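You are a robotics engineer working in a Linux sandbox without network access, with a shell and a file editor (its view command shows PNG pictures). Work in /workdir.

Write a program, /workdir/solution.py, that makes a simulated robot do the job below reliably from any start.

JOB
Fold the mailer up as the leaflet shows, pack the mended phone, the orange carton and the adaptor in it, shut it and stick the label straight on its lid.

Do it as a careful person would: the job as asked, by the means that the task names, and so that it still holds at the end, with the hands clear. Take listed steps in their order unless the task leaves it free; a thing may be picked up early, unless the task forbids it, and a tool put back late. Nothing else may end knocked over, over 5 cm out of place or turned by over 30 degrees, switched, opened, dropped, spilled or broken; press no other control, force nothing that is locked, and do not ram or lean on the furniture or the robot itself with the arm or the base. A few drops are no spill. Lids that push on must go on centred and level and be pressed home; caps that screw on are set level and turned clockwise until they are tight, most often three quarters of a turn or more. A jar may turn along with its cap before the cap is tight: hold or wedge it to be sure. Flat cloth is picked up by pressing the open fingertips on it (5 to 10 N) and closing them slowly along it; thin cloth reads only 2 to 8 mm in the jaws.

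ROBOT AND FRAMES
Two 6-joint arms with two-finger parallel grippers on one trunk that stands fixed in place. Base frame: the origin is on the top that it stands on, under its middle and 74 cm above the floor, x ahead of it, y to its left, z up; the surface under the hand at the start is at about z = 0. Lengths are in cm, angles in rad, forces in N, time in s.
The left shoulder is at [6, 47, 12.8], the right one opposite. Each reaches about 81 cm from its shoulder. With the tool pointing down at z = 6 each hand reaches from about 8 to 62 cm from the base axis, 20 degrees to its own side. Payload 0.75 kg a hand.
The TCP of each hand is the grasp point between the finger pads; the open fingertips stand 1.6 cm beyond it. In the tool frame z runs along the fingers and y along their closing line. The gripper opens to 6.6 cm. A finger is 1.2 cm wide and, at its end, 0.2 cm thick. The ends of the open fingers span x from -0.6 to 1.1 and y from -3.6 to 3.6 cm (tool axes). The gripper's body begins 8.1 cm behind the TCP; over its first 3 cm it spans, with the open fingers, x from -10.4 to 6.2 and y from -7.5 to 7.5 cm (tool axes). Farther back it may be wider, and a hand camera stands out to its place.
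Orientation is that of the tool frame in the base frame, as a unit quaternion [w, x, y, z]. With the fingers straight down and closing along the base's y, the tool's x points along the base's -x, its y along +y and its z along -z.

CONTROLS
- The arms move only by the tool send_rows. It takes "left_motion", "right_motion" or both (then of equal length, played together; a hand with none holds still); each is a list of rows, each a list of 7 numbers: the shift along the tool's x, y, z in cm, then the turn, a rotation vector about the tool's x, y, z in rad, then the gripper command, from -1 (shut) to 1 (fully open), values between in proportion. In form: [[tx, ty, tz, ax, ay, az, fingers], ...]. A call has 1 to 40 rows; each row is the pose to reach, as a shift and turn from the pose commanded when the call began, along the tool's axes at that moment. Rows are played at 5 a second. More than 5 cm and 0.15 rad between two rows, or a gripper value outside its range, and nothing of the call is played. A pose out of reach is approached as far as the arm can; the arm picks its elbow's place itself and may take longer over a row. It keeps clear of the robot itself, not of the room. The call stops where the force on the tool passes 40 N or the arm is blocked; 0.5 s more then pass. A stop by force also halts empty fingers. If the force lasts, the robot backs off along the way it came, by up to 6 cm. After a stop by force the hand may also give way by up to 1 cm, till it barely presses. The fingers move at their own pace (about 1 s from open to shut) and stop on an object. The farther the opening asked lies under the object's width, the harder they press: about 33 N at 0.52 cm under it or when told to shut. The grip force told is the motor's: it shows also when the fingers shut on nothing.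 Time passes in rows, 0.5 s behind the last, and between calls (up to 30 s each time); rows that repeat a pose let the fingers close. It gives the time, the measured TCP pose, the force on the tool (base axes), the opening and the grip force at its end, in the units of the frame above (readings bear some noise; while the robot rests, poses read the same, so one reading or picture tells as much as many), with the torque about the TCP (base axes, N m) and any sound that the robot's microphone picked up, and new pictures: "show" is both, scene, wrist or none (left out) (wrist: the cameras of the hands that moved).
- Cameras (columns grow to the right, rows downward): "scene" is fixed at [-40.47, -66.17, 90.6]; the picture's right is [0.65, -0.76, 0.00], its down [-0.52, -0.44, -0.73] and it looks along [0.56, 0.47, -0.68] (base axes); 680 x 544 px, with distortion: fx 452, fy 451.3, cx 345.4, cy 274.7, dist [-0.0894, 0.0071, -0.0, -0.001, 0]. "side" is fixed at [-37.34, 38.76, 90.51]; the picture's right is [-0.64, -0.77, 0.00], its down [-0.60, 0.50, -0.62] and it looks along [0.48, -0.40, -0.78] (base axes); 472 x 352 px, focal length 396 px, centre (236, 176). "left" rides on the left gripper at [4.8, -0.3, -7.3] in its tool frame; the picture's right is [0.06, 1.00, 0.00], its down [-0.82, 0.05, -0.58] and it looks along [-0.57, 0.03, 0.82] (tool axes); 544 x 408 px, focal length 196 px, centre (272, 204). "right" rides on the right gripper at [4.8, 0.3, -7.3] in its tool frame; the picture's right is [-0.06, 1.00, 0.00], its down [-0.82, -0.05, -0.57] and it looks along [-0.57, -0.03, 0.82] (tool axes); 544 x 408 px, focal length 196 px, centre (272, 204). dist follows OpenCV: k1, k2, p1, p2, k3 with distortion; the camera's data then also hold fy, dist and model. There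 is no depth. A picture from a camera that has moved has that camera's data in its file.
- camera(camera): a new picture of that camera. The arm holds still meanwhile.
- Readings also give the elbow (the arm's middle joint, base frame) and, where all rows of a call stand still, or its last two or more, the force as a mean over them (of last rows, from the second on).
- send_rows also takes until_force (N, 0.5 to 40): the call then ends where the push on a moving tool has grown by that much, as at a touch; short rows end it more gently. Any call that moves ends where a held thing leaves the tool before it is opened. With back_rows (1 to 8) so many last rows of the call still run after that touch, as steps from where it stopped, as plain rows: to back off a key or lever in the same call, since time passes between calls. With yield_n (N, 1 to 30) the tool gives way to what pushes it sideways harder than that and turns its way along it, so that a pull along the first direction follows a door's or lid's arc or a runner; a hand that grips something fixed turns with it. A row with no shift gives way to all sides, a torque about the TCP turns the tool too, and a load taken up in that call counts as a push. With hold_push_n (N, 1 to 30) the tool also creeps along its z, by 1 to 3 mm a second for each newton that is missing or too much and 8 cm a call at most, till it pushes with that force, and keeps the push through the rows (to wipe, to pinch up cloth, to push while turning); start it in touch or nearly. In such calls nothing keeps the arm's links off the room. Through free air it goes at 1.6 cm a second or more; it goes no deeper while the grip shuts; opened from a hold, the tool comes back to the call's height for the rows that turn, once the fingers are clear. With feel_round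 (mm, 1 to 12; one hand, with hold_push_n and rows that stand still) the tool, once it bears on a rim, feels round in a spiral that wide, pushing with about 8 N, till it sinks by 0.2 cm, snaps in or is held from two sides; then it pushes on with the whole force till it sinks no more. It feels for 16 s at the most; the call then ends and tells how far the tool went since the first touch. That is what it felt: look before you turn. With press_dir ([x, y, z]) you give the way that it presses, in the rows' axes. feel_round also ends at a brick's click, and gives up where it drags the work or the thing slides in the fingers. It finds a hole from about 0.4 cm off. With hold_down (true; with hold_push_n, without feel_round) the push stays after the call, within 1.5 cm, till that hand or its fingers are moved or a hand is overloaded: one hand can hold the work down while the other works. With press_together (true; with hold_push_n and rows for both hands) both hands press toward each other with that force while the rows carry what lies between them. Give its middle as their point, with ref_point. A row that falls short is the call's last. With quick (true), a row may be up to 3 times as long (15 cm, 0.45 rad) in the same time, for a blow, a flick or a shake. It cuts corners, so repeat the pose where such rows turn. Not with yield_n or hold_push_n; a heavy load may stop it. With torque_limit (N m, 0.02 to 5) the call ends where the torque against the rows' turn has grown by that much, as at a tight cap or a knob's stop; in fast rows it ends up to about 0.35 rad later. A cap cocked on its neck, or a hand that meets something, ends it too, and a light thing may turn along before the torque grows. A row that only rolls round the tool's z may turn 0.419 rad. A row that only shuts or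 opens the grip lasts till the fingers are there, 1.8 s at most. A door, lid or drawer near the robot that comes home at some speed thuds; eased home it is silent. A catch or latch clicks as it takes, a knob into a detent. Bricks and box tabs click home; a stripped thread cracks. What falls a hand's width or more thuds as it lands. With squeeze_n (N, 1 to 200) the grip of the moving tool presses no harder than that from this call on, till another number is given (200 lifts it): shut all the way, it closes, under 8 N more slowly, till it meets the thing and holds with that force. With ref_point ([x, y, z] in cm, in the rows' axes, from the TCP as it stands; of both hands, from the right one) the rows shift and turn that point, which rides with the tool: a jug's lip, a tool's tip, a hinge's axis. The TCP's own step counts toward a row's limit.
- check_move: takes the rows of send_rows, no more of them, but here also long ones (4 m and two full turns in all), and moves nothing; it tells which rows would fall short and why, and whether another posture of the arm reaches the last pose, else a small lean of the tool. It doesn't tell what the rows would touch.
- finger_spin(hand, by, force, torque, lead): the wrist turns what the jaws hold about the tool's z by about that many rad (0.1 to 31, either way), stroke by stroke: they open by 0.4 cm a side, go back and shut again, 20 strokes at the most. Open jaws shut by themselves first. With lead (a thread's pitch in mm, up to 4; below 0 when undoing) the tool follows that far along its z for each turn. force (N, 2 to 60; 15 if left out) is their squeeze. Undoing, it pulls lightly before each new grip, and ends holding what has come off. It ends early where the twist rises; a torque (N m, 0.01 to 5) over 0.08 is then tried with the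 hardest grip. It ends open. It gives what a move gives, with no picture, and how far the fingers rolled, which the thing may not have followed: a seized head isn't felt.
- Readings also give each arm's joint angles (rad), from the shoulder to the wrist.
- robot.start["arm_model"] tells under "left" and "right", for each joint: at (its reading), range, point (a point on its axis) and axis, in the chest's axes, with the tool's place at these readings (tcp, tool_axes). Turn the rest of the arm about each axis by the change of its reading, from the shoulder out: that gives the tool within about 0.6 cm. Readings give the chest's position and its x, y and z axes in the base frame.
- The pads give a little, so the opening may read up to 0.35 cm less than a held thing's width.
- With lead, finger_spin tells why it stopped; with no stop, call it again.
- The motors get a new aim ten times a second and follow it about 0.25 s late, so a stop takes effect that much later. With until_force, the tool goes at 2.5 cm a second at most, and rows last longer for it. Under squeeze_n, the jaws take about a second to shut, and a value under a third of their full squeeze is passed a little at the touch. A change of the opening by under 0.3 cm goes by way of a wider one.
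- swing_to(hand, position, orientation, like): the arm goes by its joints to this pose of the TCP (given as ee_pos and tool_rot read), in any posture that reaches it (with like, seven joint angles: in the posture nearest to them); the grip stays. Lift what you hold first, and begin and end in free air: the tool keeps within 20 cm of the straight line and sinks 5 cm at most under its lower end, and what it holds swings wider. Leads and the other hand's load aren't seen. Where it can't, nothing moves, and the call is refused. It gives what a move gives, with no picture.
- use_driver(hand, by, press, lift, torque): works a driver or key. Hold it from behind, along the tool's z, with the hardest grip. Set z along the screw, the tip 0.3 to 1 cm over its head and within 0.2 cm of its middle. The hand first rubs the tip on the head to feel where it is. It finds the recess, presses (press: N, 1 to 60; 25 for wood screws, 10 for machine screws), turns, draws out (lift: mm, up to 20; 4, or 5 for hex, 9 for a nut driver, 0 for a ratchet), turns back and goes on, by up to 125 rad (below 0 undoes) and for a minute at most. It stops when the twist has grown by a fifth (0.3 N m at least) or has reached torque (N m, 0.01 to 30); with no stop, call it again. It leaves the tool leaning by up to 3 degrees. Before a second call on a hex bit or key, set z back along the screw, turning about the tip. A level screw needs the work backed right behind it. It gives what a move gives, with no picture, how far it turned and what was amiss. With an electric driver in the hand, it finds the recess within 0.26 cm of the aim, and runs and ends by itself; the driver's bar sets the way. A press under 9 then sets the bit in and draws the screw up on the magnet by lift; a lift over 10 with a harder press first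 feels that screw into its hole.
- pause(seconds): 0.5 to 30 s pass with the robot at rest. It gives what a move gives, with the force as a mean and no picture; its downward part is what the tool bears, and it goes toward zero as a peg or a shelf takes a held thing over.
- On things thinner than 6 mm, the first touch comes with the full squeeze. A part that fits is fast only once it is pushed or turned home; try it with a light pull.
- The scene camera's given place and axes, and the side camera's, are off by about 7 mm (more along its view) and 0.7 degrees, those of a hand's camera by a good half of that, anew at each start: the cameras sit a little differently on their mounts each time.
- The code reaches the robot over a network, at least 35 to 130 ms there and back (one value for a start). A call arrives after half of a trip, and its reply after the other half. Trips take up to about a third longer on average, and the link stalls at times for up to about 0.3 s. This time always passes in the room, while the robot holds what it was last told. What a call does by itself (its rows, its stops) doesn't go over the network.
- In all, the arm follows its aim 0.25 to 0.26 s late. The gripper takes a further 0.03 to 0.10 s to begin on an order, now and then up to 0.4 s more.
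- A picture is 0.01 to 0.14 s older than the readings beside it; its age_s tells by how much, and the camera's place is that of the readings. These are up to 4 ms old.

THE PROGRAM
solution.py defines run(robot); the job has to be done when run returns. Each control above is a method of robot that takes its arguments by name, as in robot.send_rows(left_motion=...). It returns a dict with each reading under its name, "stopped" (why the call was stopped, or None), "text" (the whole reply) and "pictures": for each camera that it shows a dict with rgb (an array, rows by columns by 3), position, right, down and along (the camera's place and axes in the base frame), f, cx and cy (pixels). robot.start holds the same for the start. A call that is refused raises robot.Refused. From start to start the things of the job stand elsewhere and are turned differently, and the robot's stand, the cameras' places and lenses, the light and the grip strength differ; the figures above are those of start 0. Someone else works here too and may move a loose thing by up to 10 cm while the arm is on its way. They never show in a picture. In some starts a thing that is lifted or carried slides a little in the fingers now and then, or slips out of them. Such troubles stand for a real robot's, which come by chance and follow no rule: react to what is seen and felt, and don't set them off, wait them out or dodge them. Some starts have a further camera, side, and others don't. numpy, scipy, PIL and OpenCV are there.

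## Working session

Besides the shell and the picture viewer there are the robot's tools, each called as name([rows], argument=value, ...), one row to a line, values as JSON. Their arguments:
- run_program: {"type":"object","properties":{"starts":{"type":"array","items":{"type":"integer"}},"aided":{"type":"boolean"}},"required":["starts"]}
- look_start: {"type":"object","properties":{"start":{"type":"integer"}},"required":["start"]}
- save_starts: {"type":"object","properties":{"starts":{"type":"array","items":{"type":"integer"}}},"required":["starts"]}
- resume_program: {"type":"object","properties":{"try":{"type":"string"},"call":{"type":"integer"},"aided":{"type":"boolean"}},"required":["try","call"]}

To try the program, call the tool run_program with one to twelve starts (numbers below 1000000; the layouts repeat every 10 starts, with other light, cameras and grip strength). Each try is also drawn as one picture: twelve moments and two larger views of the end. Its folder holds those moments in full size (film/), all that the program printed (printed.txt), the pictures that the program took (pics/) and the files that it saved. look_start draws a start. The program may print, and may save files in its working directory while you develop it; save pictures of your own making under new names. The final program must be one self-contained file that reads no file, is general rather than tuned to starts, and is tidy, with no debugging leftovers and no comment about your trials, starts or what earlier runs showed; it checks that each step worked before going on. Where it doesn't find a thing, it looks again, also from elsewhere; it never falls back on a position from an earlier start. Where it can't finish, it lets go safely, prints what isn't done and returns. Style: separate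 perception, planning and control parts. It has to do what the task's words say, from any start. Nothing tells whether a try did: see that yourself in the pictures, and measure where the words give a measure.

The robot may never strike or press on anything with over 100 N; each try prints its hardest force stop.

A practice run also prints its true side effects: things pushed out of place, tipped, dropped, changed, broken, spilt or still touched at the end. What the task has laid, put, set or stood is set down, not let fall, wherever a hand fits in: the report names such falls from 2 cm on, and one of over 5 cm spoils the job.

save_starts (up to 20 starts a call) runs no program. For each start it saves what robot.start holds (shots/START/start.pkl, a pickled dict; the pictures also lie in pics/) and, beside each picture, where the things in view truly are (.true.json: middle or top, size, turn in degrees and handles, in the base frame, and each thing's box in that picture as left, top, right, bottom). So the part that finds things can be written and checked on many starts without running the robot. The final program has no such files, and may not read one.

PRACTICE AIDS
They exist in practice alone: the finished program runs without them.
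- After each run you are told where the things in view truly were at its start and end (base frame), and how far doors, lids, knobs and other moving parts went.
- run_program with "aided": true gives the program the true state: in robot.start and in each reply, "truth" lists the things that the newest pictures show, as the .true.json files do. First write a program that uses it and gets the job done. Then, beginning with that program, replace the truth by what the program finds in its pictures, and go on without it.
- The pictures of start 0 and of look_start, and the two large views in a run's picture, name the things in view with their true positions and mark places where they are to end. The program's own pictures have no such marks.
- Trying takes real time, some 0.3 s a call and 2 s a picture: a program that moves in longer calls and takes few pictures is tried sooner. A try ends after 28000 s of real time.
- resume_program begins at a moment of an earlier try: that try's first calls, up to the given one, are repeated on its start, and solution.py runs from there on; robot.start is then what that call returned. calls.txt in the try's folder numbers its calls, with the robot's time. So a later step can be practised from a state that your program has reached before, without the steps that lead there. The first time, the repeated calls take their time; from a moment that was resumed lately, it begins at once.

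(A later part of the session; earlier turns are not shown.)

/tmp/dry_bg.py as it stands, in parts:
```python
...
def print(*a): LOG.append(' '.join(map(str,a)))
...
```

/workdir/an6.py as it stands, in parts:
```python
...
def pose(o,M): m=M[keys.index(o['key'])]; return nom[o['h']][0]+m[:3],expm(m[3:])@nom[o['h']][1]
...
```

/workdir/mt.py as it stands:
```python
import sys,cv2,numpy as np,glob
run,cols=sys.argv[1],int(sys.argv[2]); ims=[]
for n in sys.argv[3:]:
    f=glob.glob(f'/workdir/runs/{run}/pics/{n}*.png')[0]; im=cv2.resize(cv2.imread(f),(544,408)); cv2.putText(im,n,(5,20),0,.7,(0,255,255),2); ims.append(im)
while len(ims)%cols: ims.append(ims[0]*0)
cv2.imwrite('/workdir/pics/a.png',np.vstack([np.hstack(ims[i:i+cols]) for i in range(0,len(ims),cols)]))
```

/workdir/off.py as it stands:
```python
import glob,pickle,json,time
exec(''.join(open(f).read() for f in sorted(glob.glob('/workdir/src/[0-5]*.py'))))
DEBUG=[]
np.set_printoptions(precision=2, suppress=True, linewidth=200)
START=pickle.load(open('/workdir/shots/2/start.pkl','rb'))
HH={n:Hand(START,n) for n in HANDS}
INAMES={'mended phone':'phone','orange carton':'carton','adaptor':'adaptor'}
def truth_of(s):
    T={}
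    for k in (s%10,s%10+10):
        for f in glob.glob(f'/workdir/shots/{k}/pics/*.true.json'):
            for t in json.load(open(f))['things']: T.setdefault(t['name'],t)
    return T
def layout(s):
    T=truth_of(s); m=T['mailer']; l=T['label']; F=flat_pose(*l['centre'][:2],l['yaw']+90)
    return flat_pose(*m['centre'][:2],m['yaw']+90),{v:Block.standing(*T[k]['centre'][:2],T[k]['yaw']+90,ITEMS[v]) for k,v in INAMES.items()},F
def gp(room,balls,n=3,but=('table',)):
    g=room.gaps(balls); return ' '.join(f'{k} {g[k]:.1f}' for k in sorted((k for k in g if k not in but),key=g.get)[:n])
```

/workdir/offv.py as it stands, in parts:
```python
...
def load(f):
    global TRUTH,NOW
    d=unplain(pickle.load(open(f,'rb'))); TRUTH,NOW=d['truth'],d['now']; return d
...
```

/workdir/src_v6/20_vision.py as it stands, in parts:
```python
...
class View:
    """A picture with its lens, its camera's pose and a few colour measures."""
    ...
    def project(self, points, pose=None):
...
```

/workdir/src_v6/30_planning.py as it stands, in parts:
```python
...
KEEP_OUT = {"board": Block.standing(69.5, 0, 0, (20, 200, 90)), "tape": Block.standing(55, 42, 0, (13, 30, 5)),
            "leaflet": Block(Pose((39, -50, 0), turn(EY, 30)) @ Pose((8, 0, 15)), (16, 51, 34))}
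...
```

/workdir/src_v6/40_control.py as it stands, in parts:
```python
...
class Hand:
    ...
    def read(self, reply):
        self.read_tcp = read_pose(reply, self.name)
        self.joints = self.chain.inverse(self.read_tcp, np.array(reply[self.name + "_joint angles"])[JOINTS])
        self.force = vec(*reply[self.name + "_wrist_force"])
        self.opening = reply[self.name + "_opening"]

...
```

View /workdir/pics/a.png

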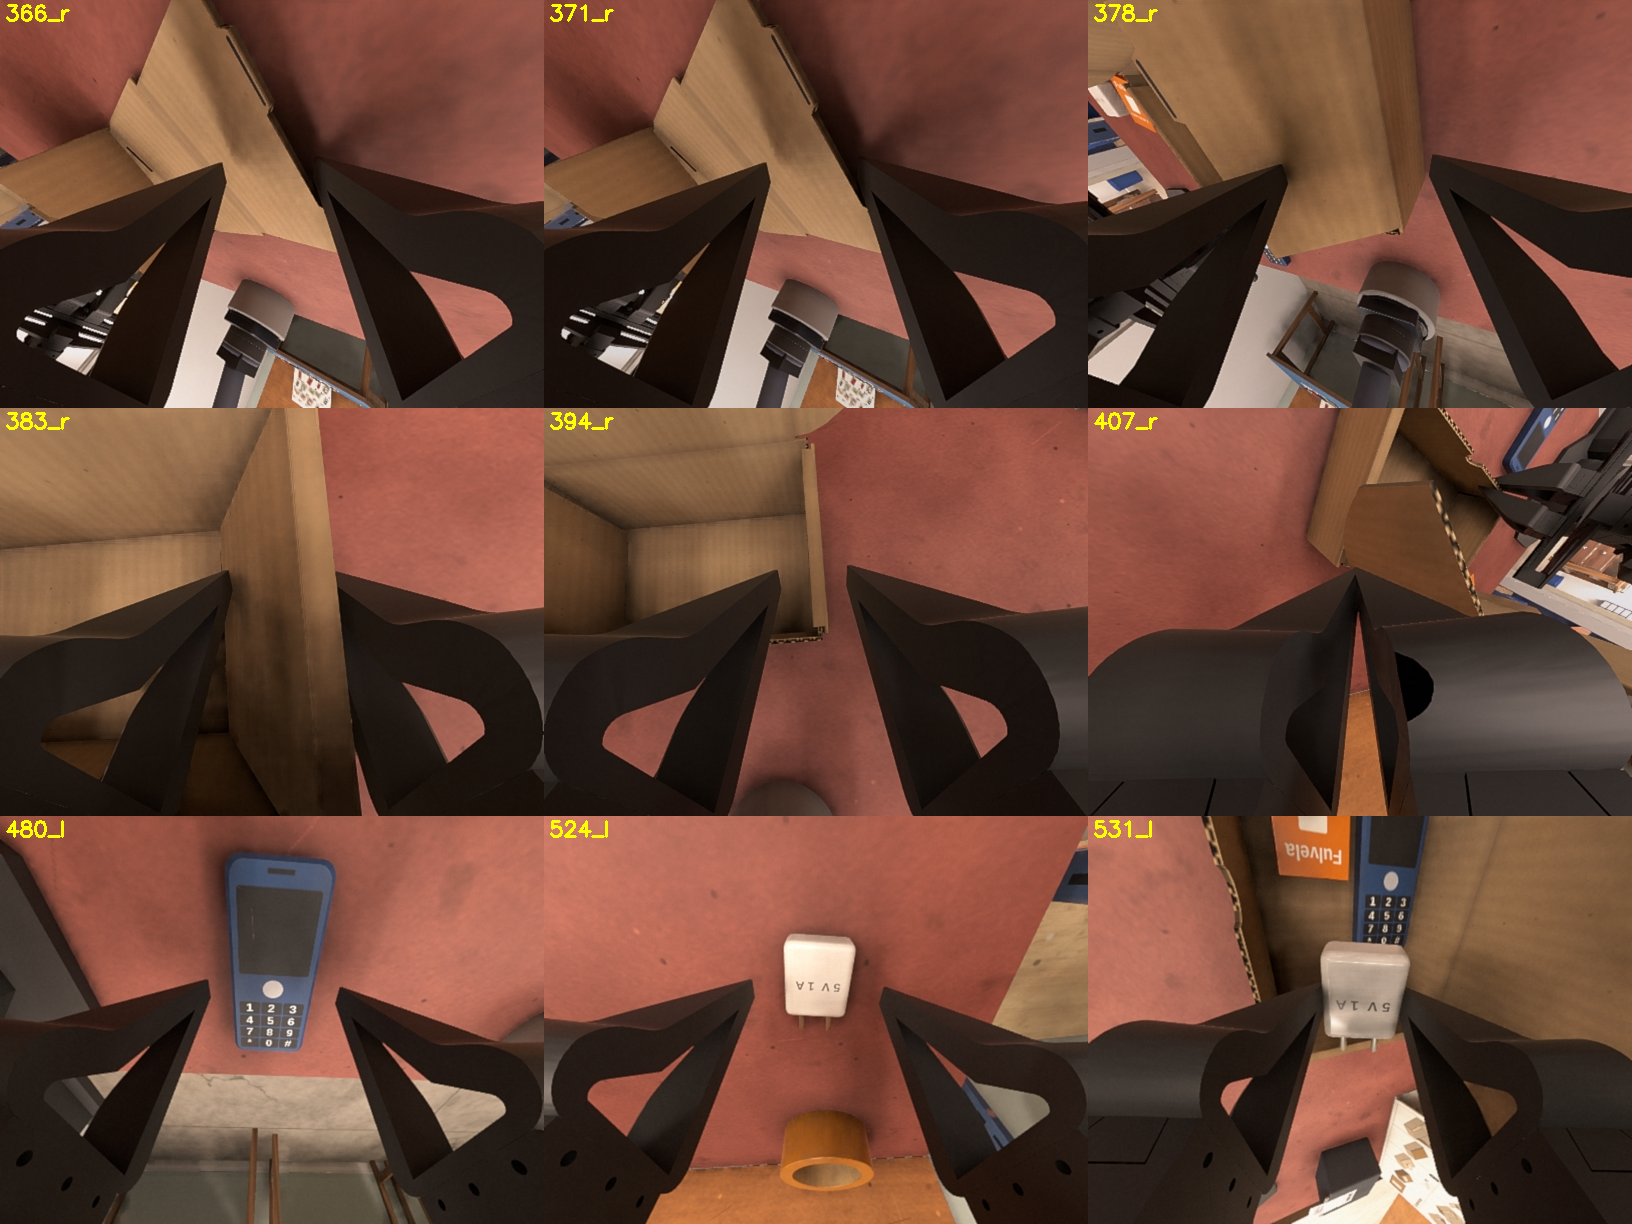

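```bash
cd /workdir; python mt.py 140_start501 3 414_r 426_r 445_r 451_r 459_r 466_r 554_l 578_l 617_l; grep -n "def fold_wing" -A32 src/50_job.py;  grep -n "def shut_lid" -A32 src/50_job.py
```

```text
537:    def fold_wing(self, hand):
538-        name, wing = "wing" + hand.moves.suffix, hand.moves.behind_wing
539-        self.hold_wall(self.other(hand))
540-        self.lean_wall(90)
541-        first = wing(self.angle(name) - 28, self.angle("lid") + self.angle("back") - 86)
542-        self.travel(hand, first)
543-        self.go(hand, *map(wing, np.arange(min(self.angle(name) - 20, 100), 115, 9)), speed=2.5)
544-        self.go(hand, *map(wing, np.linspace(120, 176, 7)), wing(176, -13), speed=6)
545-        self.rig.wait(1)
546-        self.go(hand, *[wing(angle, 0) for angle in np.linspace(176, 65, 7)], speed=12)
547-        self.draw_back(hand, 3)
548-        self.observe(**{name: 97})
549-
550-    def fold_tuck(self):
551-        hand, round_tuck = self.left, self.left.moves.round_tuck
552-        self.hold_wall(self.right)
553-        self.travel(hand, backed(round_tuck(self.angle("lid"), self.angle("tuck"), 4), 5))
554-        self.observe()
555-        lid, tuck = self.angle("lid") + self.angle("back") - 85, self.angle("tuck")
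556-        self.go(hand, round_tuck(lid, tuck, 4))
557-        self.stay(hand, gap=0, rows=3)
558-        self.go(hand, *[round_tuck(*row) for row in np.linspace((lid, tuck), (-5, 114), 9)])
559-        self.go(hand, *[round_tuck(*row) for row in np.linspace((-5, 114), (-2, 62), 5)], round_tuck(-2, 62, 4),
560-                backed(round_tuck(-2, 62, 4), 5))
561-        self.observe(tuck=59)
562-
563-    # -- packing --
564-
565-    def come_over(self, name):
566-        """Comes down over a thing by stages, with a look at each. Gives the grasp, or None to start afresh."""
567-        hand = self.left
568-        grasp = grasp_for(hand, self.block(name), self.room(hand, but=name))
569-        if grasp is None:
666:    def shut_lid(self):
667-        """The open fingers straddle the crease of lid and tuck flap, and lead the flap in behind the front wall."""
668-        hand, moves = self.left, self.left.moves
669-        first = moves.astride_lid(180 - self.angle("back") - self.angle("lid"), self.angle("tuck"), *LID_DOWN[0][2:])
670-        self.travel(hand, opened(backed(first, 4), 6))
671-        self.observe()
672-        self.go(hand, first, speed=6)
673-        rows = [row for a, b in zip(LID_DOWN, LID_DOWN[1:]) for row in np.linspace(a, b, 4)[1:]]
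674-        self.go(hand, *[moves.astride_lid(*row) for row in rows], speed=6)
675-        self.go(hand, *[moves.on_lid(*row) for row in LID_HOME], speed=5)
676-        self.stay(hand, push=-12 * EZ, rows=3)
677-        self.lid_home = hand.tip.p[2] < LID_TOP + 0.9
678-        self.draw_back(hand, 8, 2)
679-        self.observe(back=90, lid=90, tuck=88)
680-
681-    def take_label(self):
682-        """The lower finger lifts the label's overhanging end, and the other one bends it up as they close on it."""
683-        hand, elevation = self.right, label_elevation(self.right, self.label)
684-        at = partial(hand.moves.with_label, elevation=elevation)
685-        self.mailer.lock(back=91, lid=90, tuck=88, wingL=90, wingR=90, base=0)
686-        self.travel(hand, at(-5.2, 5, gap=FULL_OPENING), self.label)
687-        if not self.note_label(locate_label([self.rig.look(hand.name)], self.label)):
688-            self.find_label()
689-            raise Failed("the label is not where it was")
690-        if self.feeder_edge is None:
691-            self.feeder_edge = self.label @ vec(OVERHANG - LABEL[0] / 2, 0, 0)
692-        if (self.label.inv() @ self.feeder_edge)[0] + LABEL[0] / 2 < 0.7:
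693-            raise Failed("too little of the label overhangs its feeder")
694-        frame = self.label @ Pose((0.3 * (self.label_misses % 2), 0, 0))  # after a miss, reach a little farther
695-        for waypoint in hand.moves.under_label(elevation) + [at(x, z, gap=gap) for x, z, gap in LABEL_PINCH]:
696-            with suppress(OutOfReach):
697-                self.go(hand, *[waypoint] * 3, speed=2.5, frame=frame)
698-        self.go(hand, *[at(x, z) for x, z in LABEL_PEEL], speed=3, frame=frame)
```

View /workdir/pics/a.png

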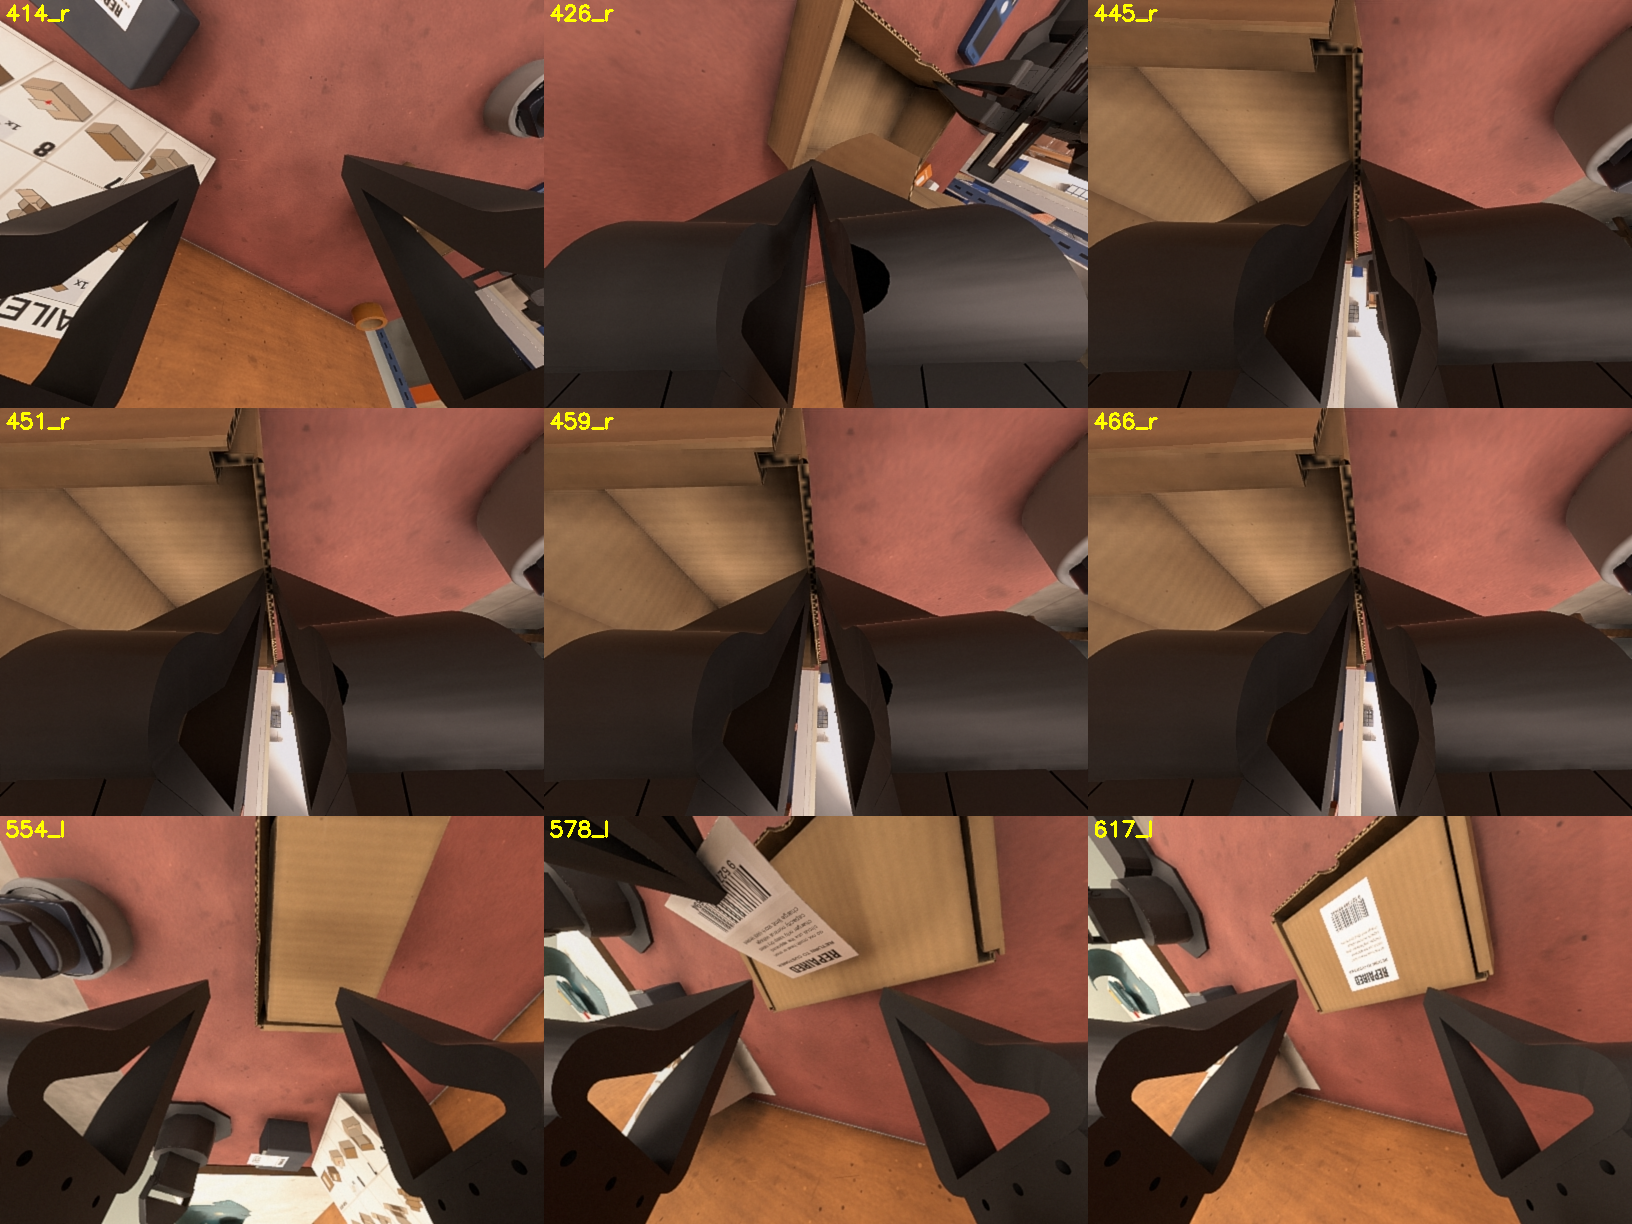

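```bash
cd /workdir; python mt.py 140_start508 3 520_r 522_r 533_r 544_r 546_r 557_r 517_sc 541_sc 565_sc; python - <<'E'
import re
L=open('/workdir/runs/140_start508/calls.txt').read().split('\n')
print(';'.join(L[490:545]))
E
```

```text
491 712.3 s camera;492 712.4 s camera;493 716.9 s send_rows;494 717.1 s camera;495 720.4 s send_rows;496 721.8 s send_rows;497 723.5 s send_rows;498 725.1 s send_rows;499 726.8 s send_rows;500 728.0 s send_rows;501 729.2 s send_rows;502 730.5 s send_rows;503 731.7 s send_rows;504 737.6 s send_rows;505 737.8 s camera;506 738.8 s send_rows;507 740.3 s send_rows;508 743.4 s send_rows;509 745.0 s send_rows;510 746.5 s send_rows;511 749.6 s send_rows;512 749.8 s camera;513 749.9 s camera;514 750.0 s camera;515 750.2 s camera;516 755.6 s send_rows;517 755.8 s camera;518 759.1 s send_rows;519 760.5 s send_rows;520 762.2 s send_rows;521 763.6 s send_rows;522 765.2 s send_rows;523 766.5 s send_rows;524 767.8 s send_rows;525 769.0 s send_rows;526 770.3 s send_rows;527 776.1 s send_rows;528 776.3 s camera;529 777.1 s send_rows;530 782.7 s send_rows;531 788.6 s send_rows;532 788.8 s camera;533 793.9 s send_rows;534 794.1 s camera;535 794.2 s camera;536 794.4 s camera;537 794.5 s camera;538 794.7 s camera;539 796.7 s send_rows;540 798.4 s send_rows;541 801.4 s send_rows;542 803.2 s send_rows;543 804.5 s send_rows;544 805.6 s send_rows;545 809.3 s send_rows
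```

View /workdir/pics/a.png

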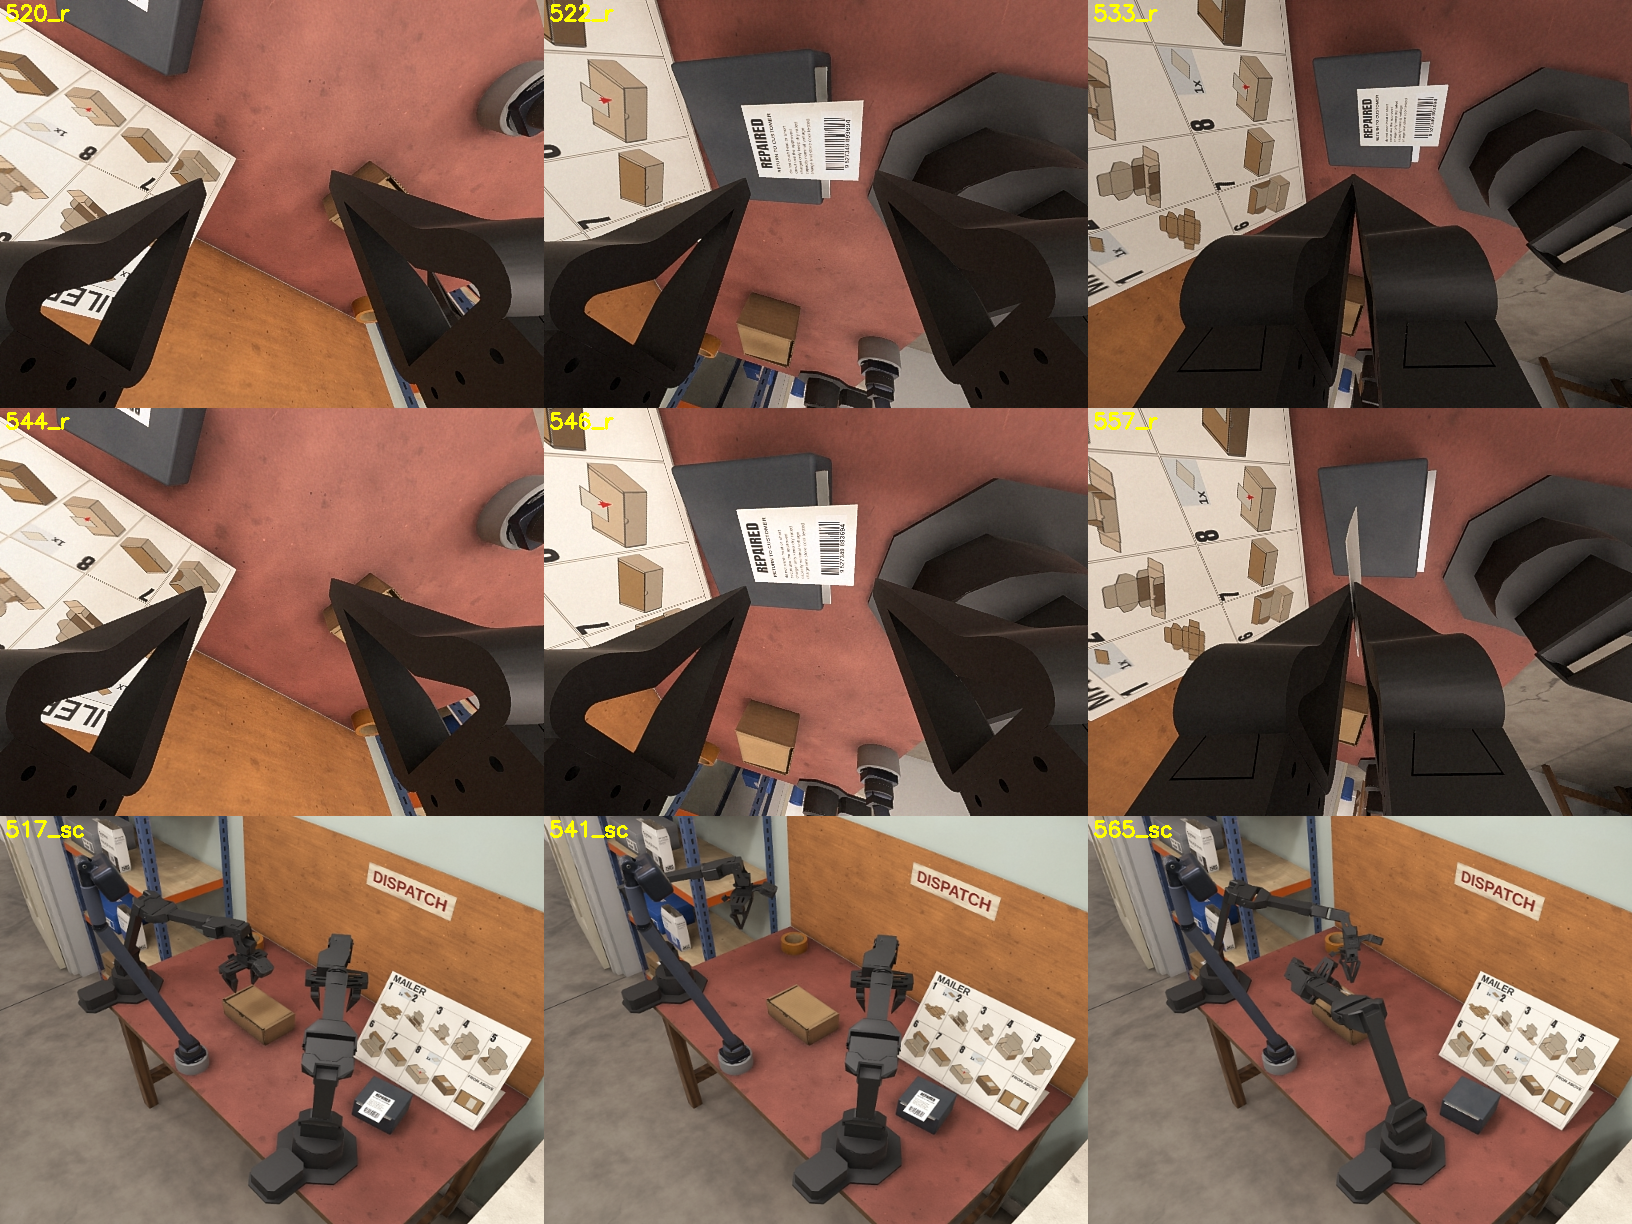

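```bash
cd /workdir; python - <<'E'
import cv2,glob,numpy as np
fs=sorted(glob.glob('runs/140_start508/pics/*_scene.png')); a=cv2.imread(fs[0],0).astype(np.float32); out=[]
for f in fs:
    b=cv2.imread(f,0).astype(np.float32); T=a[255:300,560:640]
    r=cv2.matchTemplate(b[245:310,550:650],T,cv2.TM_CCOEFF_NORMED); _,s,_,p=cv2.minMaxLoc(r); out.append(f"{f.split('/')[-1][:3]}:{p[0]-10},{p[1]-10}({s:.2f})")
print(' '.join(out[:22]))
E
ls runs/140_start508/pics | grep png | head -60| tr '\n' ' ' | sed 's/.png//g; s/_scene/S/g; s/_side/D/g; s/_left/L/g; s/_right/R/g'
```

```text
000:0,0(1.00) 003:0,0(1.00) 035:0,0(1.00) 037:0,0(1.00) 041:0,0(1.00) 065:0,0(1.00) 074:0,0(1.00) 085:0,0(1.00) 119:0,0(1.00) 133:0,0(1.00) 139:0,0(1.00) 147:0,0(1.00) 157:0,0(1.00) 163:0,0(1.00) 171:0,0(1.00) 180:0,0(1.00) 191:0,0(1.00) 196:0,0(1.00) 203:2,-1(0.96) 213:3,0(0.96) 230:3,0(0.96) 240:3,0(0.96)
000L 000R 000S 000D 003S 004D 005L 006R 008L 011L 013L 016L 019L 023R 025R 028R 030R 033R 035S 036D 037S 038D 040R 041S 042D 044L 048L 050L 065S 066D 067L 068R 074S 075D 076L 077R 085S 086D 087L 088R 119S 120D 121L 122R 133S 134D 135L 136R 139S 140D 141L 142R 147S 148D 149L 150R 157S 158D 159L 160R 
```

```bash
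cd /workdir; python mt.py 140_start508 3 191_sc 196_sc 203_sc 192_si 197_si 204_si; grep -n "def prop_back_wall" -A26 src/50_job.py; grep -n "def fold_front_wall" -A22 src/50_job.py; grep -n "def work_phases" -A50 src/35_moves.py; cat runs/135_start408/printed.txt
```

```text
419:    def prop_back_wall(self):
420-        """Bends the right back ear backwards: it then stands on the table and keeps the back wall upright."""
421-        hand, round_ear = self.right, self.right.moves.round_back_ear
422-        self.shift_mailer(self.left, "walls")
423-        self.lean_wall(87)
424-        self.travel(hand, backed(round_ear(self.angle("back"), self.angle("backearR"), 3), 5))
425-        self.observe(front=87)
426-        wall, ear = self.angle("back"), self.angle("backearR")
427-        self.go(hand, backed(round_ear(wall, ear, 3), 4), round_ear(wall, ear, 3))
428-        self.stay(hand, gap=0, rows=3)
429-        self.go(hand, *[round_ear(92, angle) for angle in np.linspace(ear, -102, 8)], speed=10)
430-        self.rig.wait(8)
431-        self.go(hand, *[round_ear(90, angle) for angle in np.linspace(-102, -60, 4)], round_ear(90, -60, 3),
432-                backed(round_ear(88, -60, 3), 4.5), backed(round_ear(88, -30, 3), 6),
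433-                backed(round_ear(88, 0, 3), 8), speed=10)
434-        self.observe(back=84, backearR=-58)
435-
436-    def fold_ear(self, hand, wall):
437-        name = wall + "ear" + hand.moves.suffix
438-        self.hold_wall(self.other(hand))
439-        for stroke in EAR_STROKES[wall]:
440-            ear, top = partial(hand.moves.behind_ear, wall, stroke), stroke[-1][0]
441-            if self.angle(name) > 0.55 * top - 10 and top < 150:
442-                continue
443-            self.travel(hand, ear(self.angle(name) - 20))
444-            self.go(hand, *map(ear, np.linspace(self.angle(name) - 20, top, 14)), speed=10)
445-            self.rig.wait(1.5)
405:    def fold_front_wall(self):
406-        hand, moves = self.right, self.right.moves
407-        self.draw_back(hand, 2, 2)
408-        self.travel(hand, moves.at_front(-15.5, 5))
409-        self.observe()
410-        self.press(self.left, self.left.moves.on_base_at_back())
411-        self.observe(base=0)
412-        self.go(hand, moves.at_front(-15, 3), moves.at_front(-14.5, 0.6), moves.at_front(-12.3, 0.6), speed=10)
413-        self.go(hand, *map(moves.behind_front_wall, np.linspace(8, 135, 10)))
414-        self.draw_back(self.left, 9, 2)
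415-        self.go(hand, *map(moves.behind_front_wall, np.linspace(135, 165, 4)))
416-        self.go(hand, *map(moves.behind_front_wall, np.linspace(165, 60, 7)), moves.at_front(-12, 10), speed=12)
417-        self.observe(front=74)
418-
419-    def prop_back_wall(self):
420-        """Bends the right back ear backwards: it then stands on the table and keeps the back wall upright."""
421-        hand, round_ear = self.right, self.right.moves.round_back_ear
422-        self.shift_mailer(self.left, "walls")
423-        self.lean_wall(87)
424-        self.travel(hand, backed(round_ear(self.angle("back"), self.angle("backearR"), 3), 5))
425-        self.observe(front=87)
426-        wall, ear = self.angle("back"), self.angle("backearR")
427-        self.go(hand, backed(round_ear(wall, ear, 3), 4), round_ear(wall, ear, 3))
276:def work_phases():
277-    """For each phase: the mailer's usual place, its shape, and each hand's key waypoints."""
278-    left, right = Moves(1), Moves(-1)
279-    walls = {"left": [left.in_notch(), left.on_back_wall(), left.on_base(), left.on_base_at_back(), left.under_wing(3)]
280-             + [left.behind_back_wall(*row) for row in BACK_WALL_UP[::3]] + side_keys(left),
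281-             "right": [right.in_notch(), right.before_edge(1.5, 0), right.at_front(-15.5, 0.5),
282-                       right.behind_front_wall(165), right.on_base_from_front(15), right.round_front_wall(87, 9, 3)]
283-             + [right.round_back_ear(90, angle, 3) for angle in (0, -50, -102)]}
284-    second_side = {"left": [left.round_front_wall(87, 9, 3)] + [left.round_tuck(-5, angle) for angle in (0, 116)],
285-                   "right": side_keys(right)}
286-    for hand, moves in (("left", left), ("right", right)):
287-        second_side[hand] += [moves.behind_wing(angle) for angle in (-25, 75, 176)]
288-    packing = {"left": [(left.packing(name, stage), 6) for name in ITEMS for stage in (0, -1)]
289-               + [backed(left.astride_lid(*LID_DOWN[0]), 4), left.astride_lid(*LID_DOWN[1]), left.dabbing(3)],
290-               "right": [right.with_label(-2, LID_TOP + 8, 42), right.with_label(-8, LID_TOP + 2, 42, 2)]}
291-    return {"walls": (flat_pose(24, -4, 0), {}, walls),
292-            "second side": (flat_pose(23, 5, 0), LEFT_ROLLED, second_side),
293-            "packing": (flat_pose(28, 2, 0), TRAY, packing)}
294-
295-
296-def swept_balls(place, angles, keys):
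297-    """The room that the mailer and the grippers take up in a phase."""
298-    edges = place @ folded_edges(angles)
299-    return np.vstack([np.c_[edges, np.full(len(edges), 0.3)]]
300-                     + [hand_balls(place @ pose, gap) for waypoints in keys.values() for pose, gap in waypoints])
301-
302-
303-def choose_place(hands, phase, room):
304-    """The place nearest to a phase's usual one at which everything has room and is within reach."""
305-    usual, angles, keys = phase
306-    balls = swept_balls(Pose(), angles, keys)
307-    steps = sorted(product(range(-6, 5), range(-8, 13), range(-20, 21, 5)),
308-                   key=lambda d: d[0] ** 2 + d[1] ** 2 / 2 + d[2] ** 2 / 2)
309-    for from_things, from_robot in ((1.2, 2.6), (0.8, 2), (0.4, 1.2), (0.4, 0.4)):
310-        for x, y, yaw in steps:
311-            place = flat_pose(*usual.p[:2] + (x, y), usual.yaw + yaw)
312-            gaps = room.gaps(np.c_[place @ balls[:, :3], balls[:, 3]])
313-            if gaps["robot"] > from_robot and min(gaps[name] for name in room.blocks) > from_things and all(
314-                    within_reach(hands[name], place @ pose, gap, room) for name in keys for pose, gap in keys[name]):
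315-                return place
316-    raise Failed("there is no room to work on the mailer")
317-
318-
319-def clearest(waypoints, frame):
320-    """The first of these waypoints that is well clear of the robot's own body, or else the clearest."""
321-    def clearance(waypoint):
322-        return min(Room({}).gaps(hand_balls(frame @ waypoint[0], waypoint[1]))["robot"], 2.5)
323-
324-    return max(waypoints, key=clearance)
325-
326-
lift the front edge: not yet as it should be.
prop the back wall: a move ended early: stopped in row 12 (right hand): the force on the tool passed its limit at 40 N (the readings are from after the stop); the commanded pose is now the measured one.
The mailer is folded, packed, shut and labelled.
```

View /workdir/pics/a.png

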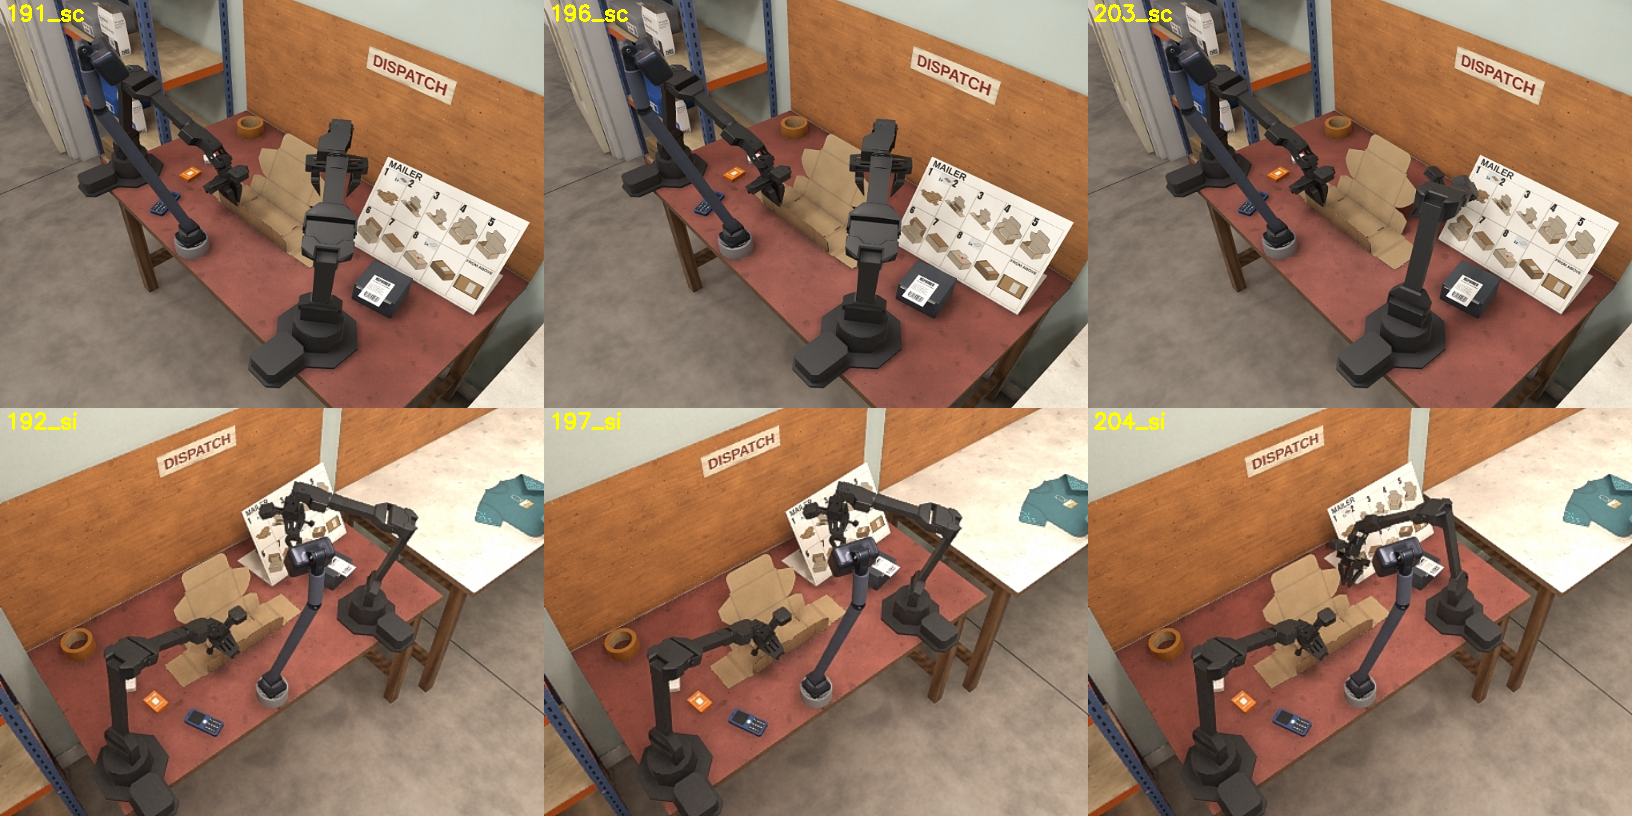

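```bash
cd /workdir; grep -n "def round_back_ear" -A8 src/35_moves.py; grep -n "def within_reach" -A8 src/*.py; sed -n 105,160p src/30_planning.py; cat > /tmp/k.py <<'E'
exec(open('/workdir/off.py').read())
for s in range(10):
    T=truth_of(s); t=T.get('leaflet'); print(s,t and {k:t[k] for k in t if k not in('name','box')})
E
python /tmp/k.py | cut -c1-260
```

```text
159:    def round_back_ear(self, wall_angle, ear_angle, gap=0):
160-        name = "backear" + self.suffix
161-        pose, _ = self.at(HALF_DEPTH, 13.6, CARD / 2 + 3.8, (90, 40, 90))
162-        on_ear = panel_poses({"back": 90})["back"].inv() @ pose
163-        return panel_poses({"back": wall_angle, name: ear_angle})[name] @ on_ear, gap
164-
165-    def behind_ear(self, wall, stroke, angle, wall_angle=86):
166-        name = wall + "ear" + self.suffix
167-        return stick_behind({wall: wall_angle, name: angle}, [name], 9.15 if wall == "back" else -9.15,
src/35_moves.py:327:def within_reach(hand, tip, gap, room):
src/35_moves.py-328-    joints = posture(hand.model, tip)
src/35_moves.py-329-    return (joints is not None and joint_margin(hand.model.chain, joints) > 0.1
src/35_moves.py-330-            and room.clearance(arm_balls(hand.model, joints, gap), but=["table"]) > 0.3)
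src/35_moves.py-331-
src/35_moves.py-332-
src/35_moves.py-333-def slide_route(start, goal, angles, room):
src/35_moves.py-334-    """Poses by which the mailer slides over the table past what stands on it."""
src/35_moves.py-335-    edges = folded_edges(angles)
        return np.linalg.norm((a - b) * JOINT_REACH, axis=-1)

    ends = [(q, min(room.clearance(arm_balls(model, q, gap, load)) - 0.2, margin)) for q in (start, goal)]

    def free(q):
        needed = min([margin] + [least + 0.1 * apart(q, end) for end, least in ends])
        return joint_margin(model.chain, q) > 0.03 and room.clearance(arm_balls(model, q, gap, load)) >= needed

    def advance(a, b, limit=np.inf):
        """The farthest free point on the way from a to b."""
        count, last = int(apart(a, b) / 1.2) + 1, a
        for k in range(1, count + 1):
            q = a + (b - a) * k / count
            if k * 1.2 > limit or not free(q):
                return last
            last = q
        return b

    def shorten(route):
        """Leaves out corners, and cuts across those that stay."""
        for cut in (0.5, 0.3, 0.2):
            k = 0
            while k < len(route) - 2:
                later = range(len(route) - 1, k + 1, -1)
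                far = next((j for j in later if advance(route[k], route[j]) is route[j]), k + 1)
                route = route[:k + 1] + route[far:]
                k += 1
            for k in range(len(route) - 2, 0, -1):
                a, b = (route[k] + (route[k + side] - route[k]) * cut for side in (-1, 1))
                if advance(a, b) is b:
                    route = route[:k] + [a, b] + route[k + 1:]
        return route[1:]

    random = np.random.default_rng(0)
    trees = [[[start]], [[goal]]]
    for attempt in range(600):
        grown, other = trees[attempt % 2], trees[1 - attempt % 2]
        target = start if attempt == 0 else start + (goal - start) * random.random() + random.normal(
            0, 8 + attempt / 20, 6) / JOINT_REACH - [0, 0.1, 0.2, 0, 0, 0]
        branch = min(grown, key=lambda path: apart(path[-1], target))
        branch = branch + [advance(branch[-1], target, 15)]
        grown.append(branch)
        meeting = min(other, key=lambda path: apart(path[-1], branch[-1]))
        reached = advance(meeting[-1], branch[-1])
        if reached is branch[-1]:
            return shorten((branch + meeting[::-1])[::1 if attempt % 2 == 0 else -1])
        other.append(meeting + [reached])
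    return None
0 None
1 None
2 None
3 None
4 None
5 None
6 None
7 None
8 None
9 None
```

```bash
cd /workdir; cat > /tmp/k.py <<'E'
exec(open('/workdir/off.py').read())
S=pickle.load(open('runs/136_start400/state_23.pkl','rb')); print(S['truth'].get('leaflet'))
# triangulate the leaflet's corners in start 508
import json
def cam(f):
    d=json.load(open(f.replace('.png','.json'))); d['rgb']=cv2.imread(f)[...,::-1]; return View(d,'scene')
a,b=cam('runs/140_start508/pics/000_scene.png'),cam('runs/140_start508/pics/000_side.png')
B=KEEP_OUT['leaflet']; ims=[]
for v in (a,b):
    im=cv2.resize(v.rgb[...,::-1].copy(),None,fx=2,fy=2)
    C=[B.pose@(np.array(s)*B.size/2) for s in product((-1,1),repeat=3)]
    for i,j in((0,1),(0,2),(1,3),(2,3),(2,6),(3,7),(6,7)):
        P=(v.project(np.linspace(C[i],C[j],10))*2).astype(np.int32); cv2.polylines(im,[P],False,(0,255,0),1)
    ims.append(im)
cv2.imwrite('pics/a.png',np.hstack([ims[0][300:900,760:1360],ims[1][0:600,300:900]]))
E
python /tmp/k.py
```

```text
{'name': 'leaflet', 'centre': [52.4, -51.0, 13.3], 'size': [42.0, 19.3, 26.5], 'yaw': -90.0, 'tilt': 0, 'foot_top_z': [0.0, 26.5]}
```

View /workdir/pics/a.png

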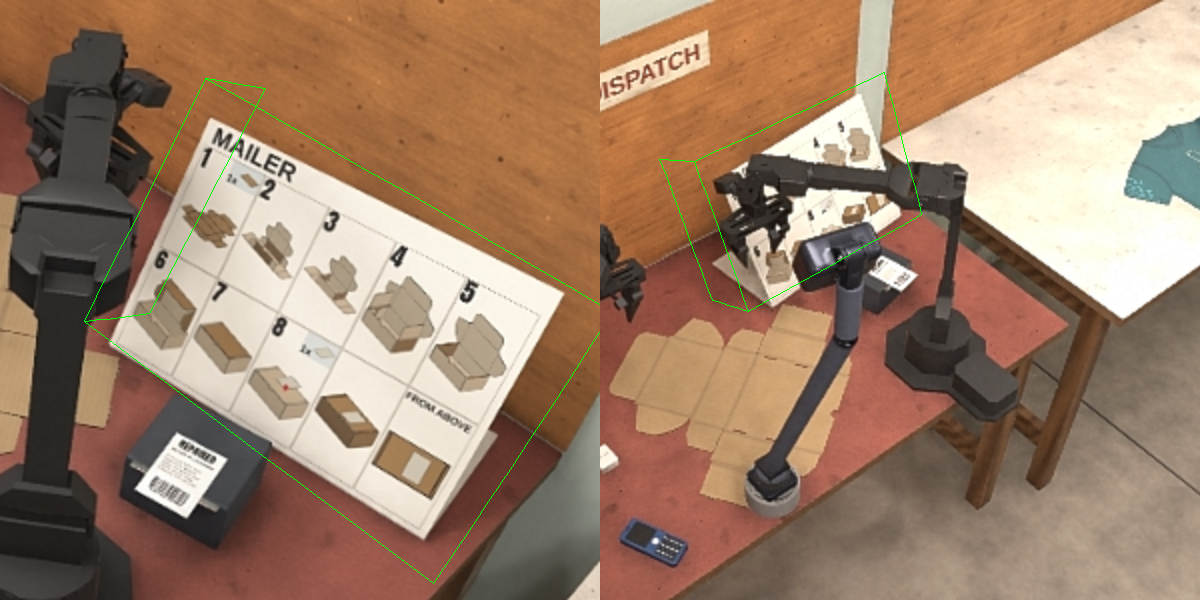

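```bash
cd /workdir; cat dry.py | head -70; grep -E "^  c[0-9]+" runs/136_start400/log.txt | sed -n 8,22p | cut -c1-140
```

```text
"""Kinematic dry run on random layouts: python3 dry.py first last"""
import sys,traceback
exec(open('/workdir/off.py').read())
_print=print
LOG=[]
def print(*a): LOG.append(' '.join(map(str,a)))
def corners(b): return b.pose@(np.array(list(product((-0.5,0.5),repeat=3)))*b.size)
def rim(b):
    c=corners(b)[[0,2,6,4]]; p=np.linspace(c,np.roll(c,-1,0),12).reshape(-1,3); p[:,2]=0.8; return p
def rand_layout(seed):
    if seed<10: return layout(seed)
    r=np.random.default_rng(seed); U=r.uniform
    while True:
        P=flat_pose(U(13,26),U(-15,1),U(-42,42)); e=P@folded_edges({}); e[:,2]=.8
        if np.linalg.norm(e[:,:2],axis=1).min()<1.3 or e[:,0].max()>56.5 or e[:,0].min()<-1: continue
        it={'phone':Block.standing(U(2,8),U(18,27),U(-35,35),ITEMS['phone']),'carton':Block.standing(U(5,33),U(24,37),U(-45,45),ITEMS['carton']),'adaptor':Block.standing(U(14,36),U(14,27),U(-35,35),ITEMS['adaptor'])}
        if min(b.distances(e).min() for b in it.values())<.4: continue
        if min(it[a].distances(rim(it[b])).min() for a in it for b in it if a!=b)<2.5: continue
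        if np.linalg.norm(it['carton'].pose.p[:2]-(6,47))<13.3: continue
        F=flat_pose(U(22.5,31),U(-52,-32),U(-42,42)); mid=F@vec(FEEDER_BEHIND_LABEL,0,0); fd=Block.standing(*mid[:2],F.yaw,FEEDER)
        if fd.distances(e).min()<0.0: continue
        return P,it,F
W={}
class FakeRobot:
    Refused=KeyError
    start=START
def note(key,val):
    k=(W['step'],key)
    if val<W['min'].get(k,9): W['min'][k]=val
def check(hand):
    job=W['job']; b=arm_balls(hand.model,hand.joints,hand.opening,hand.load)
    for n,bl in W['things'].items():
        if n==job.carried or n==W.get('target') : continue
        note(hand.name[0]+'-'+n,(bl.distances(b[:,:3])-b[:,3]).min())
    for n in('tape','leaflet','board'): note(hand.name[0]+'-'+n,(KEEP_OUT[n].distances(b[:,:3])-b[:,3]).min()+(1.5 if n!='board' else 0))
    g=Room({}).gaps(b); note(hand.name[0]+'-trunk',g['robot'])
    o=job.other(hand).balls(); note('hands',(cdist(b[:,:3],o[:,:3])-b[:,3:]-o[:,3]).min()+1.0)
    if W['step'].startswith('find'): note(hand.name[0]+'-table',g['table'])
def setq(hand,q,gap):
    job=W['job']; hand.joints=hand.wanted=q; hand.gap=gap
    w=0.3
    if hand.name=='left':
        for n,bl in W['things'].items():
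            if n in ITEMS and (job.carried==n or np.linalg.norm(bl.pose.p-hand.tip.p)<1.5): w=ITEMS[n][1]-.15
        if job.carried: w=ITEMS[job.carried][1]-.15
    hand.opening=max(gap,w)
def play(self,paths):
    for k in range(max(len(p) for p in paths.values())):
        for h,p in paths.items(): setq(h,*p[min(k,len(p)-1)])
        if k%2==0 or k==max(len(p) for p in paths.values())-1:
            for h in paths: check(h)
    W['rows']+=k+1
    if any(h.push_depth for h in paths): self.clicks+=1
Rig.play=play
def swing(self,hand,tip):
    q=hand.model.joints_for(tip,hand.wanted); a=hand.joints
    for s in np.linspace(0,1,6): setq(hand,a+(q-a)*s,hand.gap); check(hand)
Rig.swing=swing; Rig.wait=lambda s,t:None
class V:
    def __init__(s,n): s.name=n; s.pose=Pose()
Rig.look=lambda s,n:V(n)
def track(self,views,expected):
    self.angles.update(expected); e=self.edges()
    for n,bl in W['things'].items():
        if n!=W['job'].carried: note('mailer-'+n,bl.distances(e).min()+.3)
Mailer.track=track; Mailer.search=lambda s,v:None
def find_blank(views): return W['P']
class Calibration:
    def __init__(s,m,b): s.blank=b
    def add_hand(s,*a): return True
  c138 [24.4 -4.1] 0 t0 back=72 wingL=8  [t7] ERR [-0.26 -0.01] -0.5 wingL-5
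  c144 [24.4 -4.2] 0 t0   [t7] ERR [-0.26  0.13] -0.6 wingR-7
  c152 [24.4 -4.2] 0 t0   [t7] ERR [-0.27  0.11] -0.3 wingR-7
  c161 [26.2 -4. ] 5 t0 back=67 front=69  [t7] ERR [-0.22  0.04] -1.1 wingR-7
  c171 [26.  -4.1] 3 t0 front=86  [t7] ERR [-0.35 -0.04] -0.5 wingR-7
  c176 [24.9 -4.1] 2 t1   [t7] ERR [-0.35  0.06] -0.5 wingR-6
  c182 [24.7 -3.8] 1 t0   [t7] ERR [-0.32  0.11] -0.4 wingR-7
  c191 [24.8 -3.7] 1 t0 back=92 backearR=-60  [t7] ERR [-0.36 -0.06] -0.3 back-9
  c207 [24.6 -3.8] 2 t0 back=83 backearL=56  [t7] ERR [-0.21  0.15] -0.6 
  c216 [24.6 -3.8] 2 t1 backearL=92  [t6] ERR [-0.19 -0.07] -0.6 
  c226 [24.6 -3.9] 2 t1 frontearL=91  [t7] ERR [-0.29 -0.01] -0.3 
  c237 [24.2 -5.4] 3 t1 topL=3 outerL=6  [t7] ERR [-0.29 -0.05] -0.4 
  c242 [24.2 -5.5] 3 t0 front=92  [t7] ERR [-0.34  0.02] -0.2 
  c249 [24.2 -5.5] 4 t0 innerL=10 topL=46 outerL=90 front=86  [t7] ERR [-0.33 -0.08] -0.9 
  c254 [24.4 -5.7] 3 t0 innerL=57 topL=92  [t7] ERR [-0.45 -0.04] -0.8 tuck+5 innerL+6 topL-6
```

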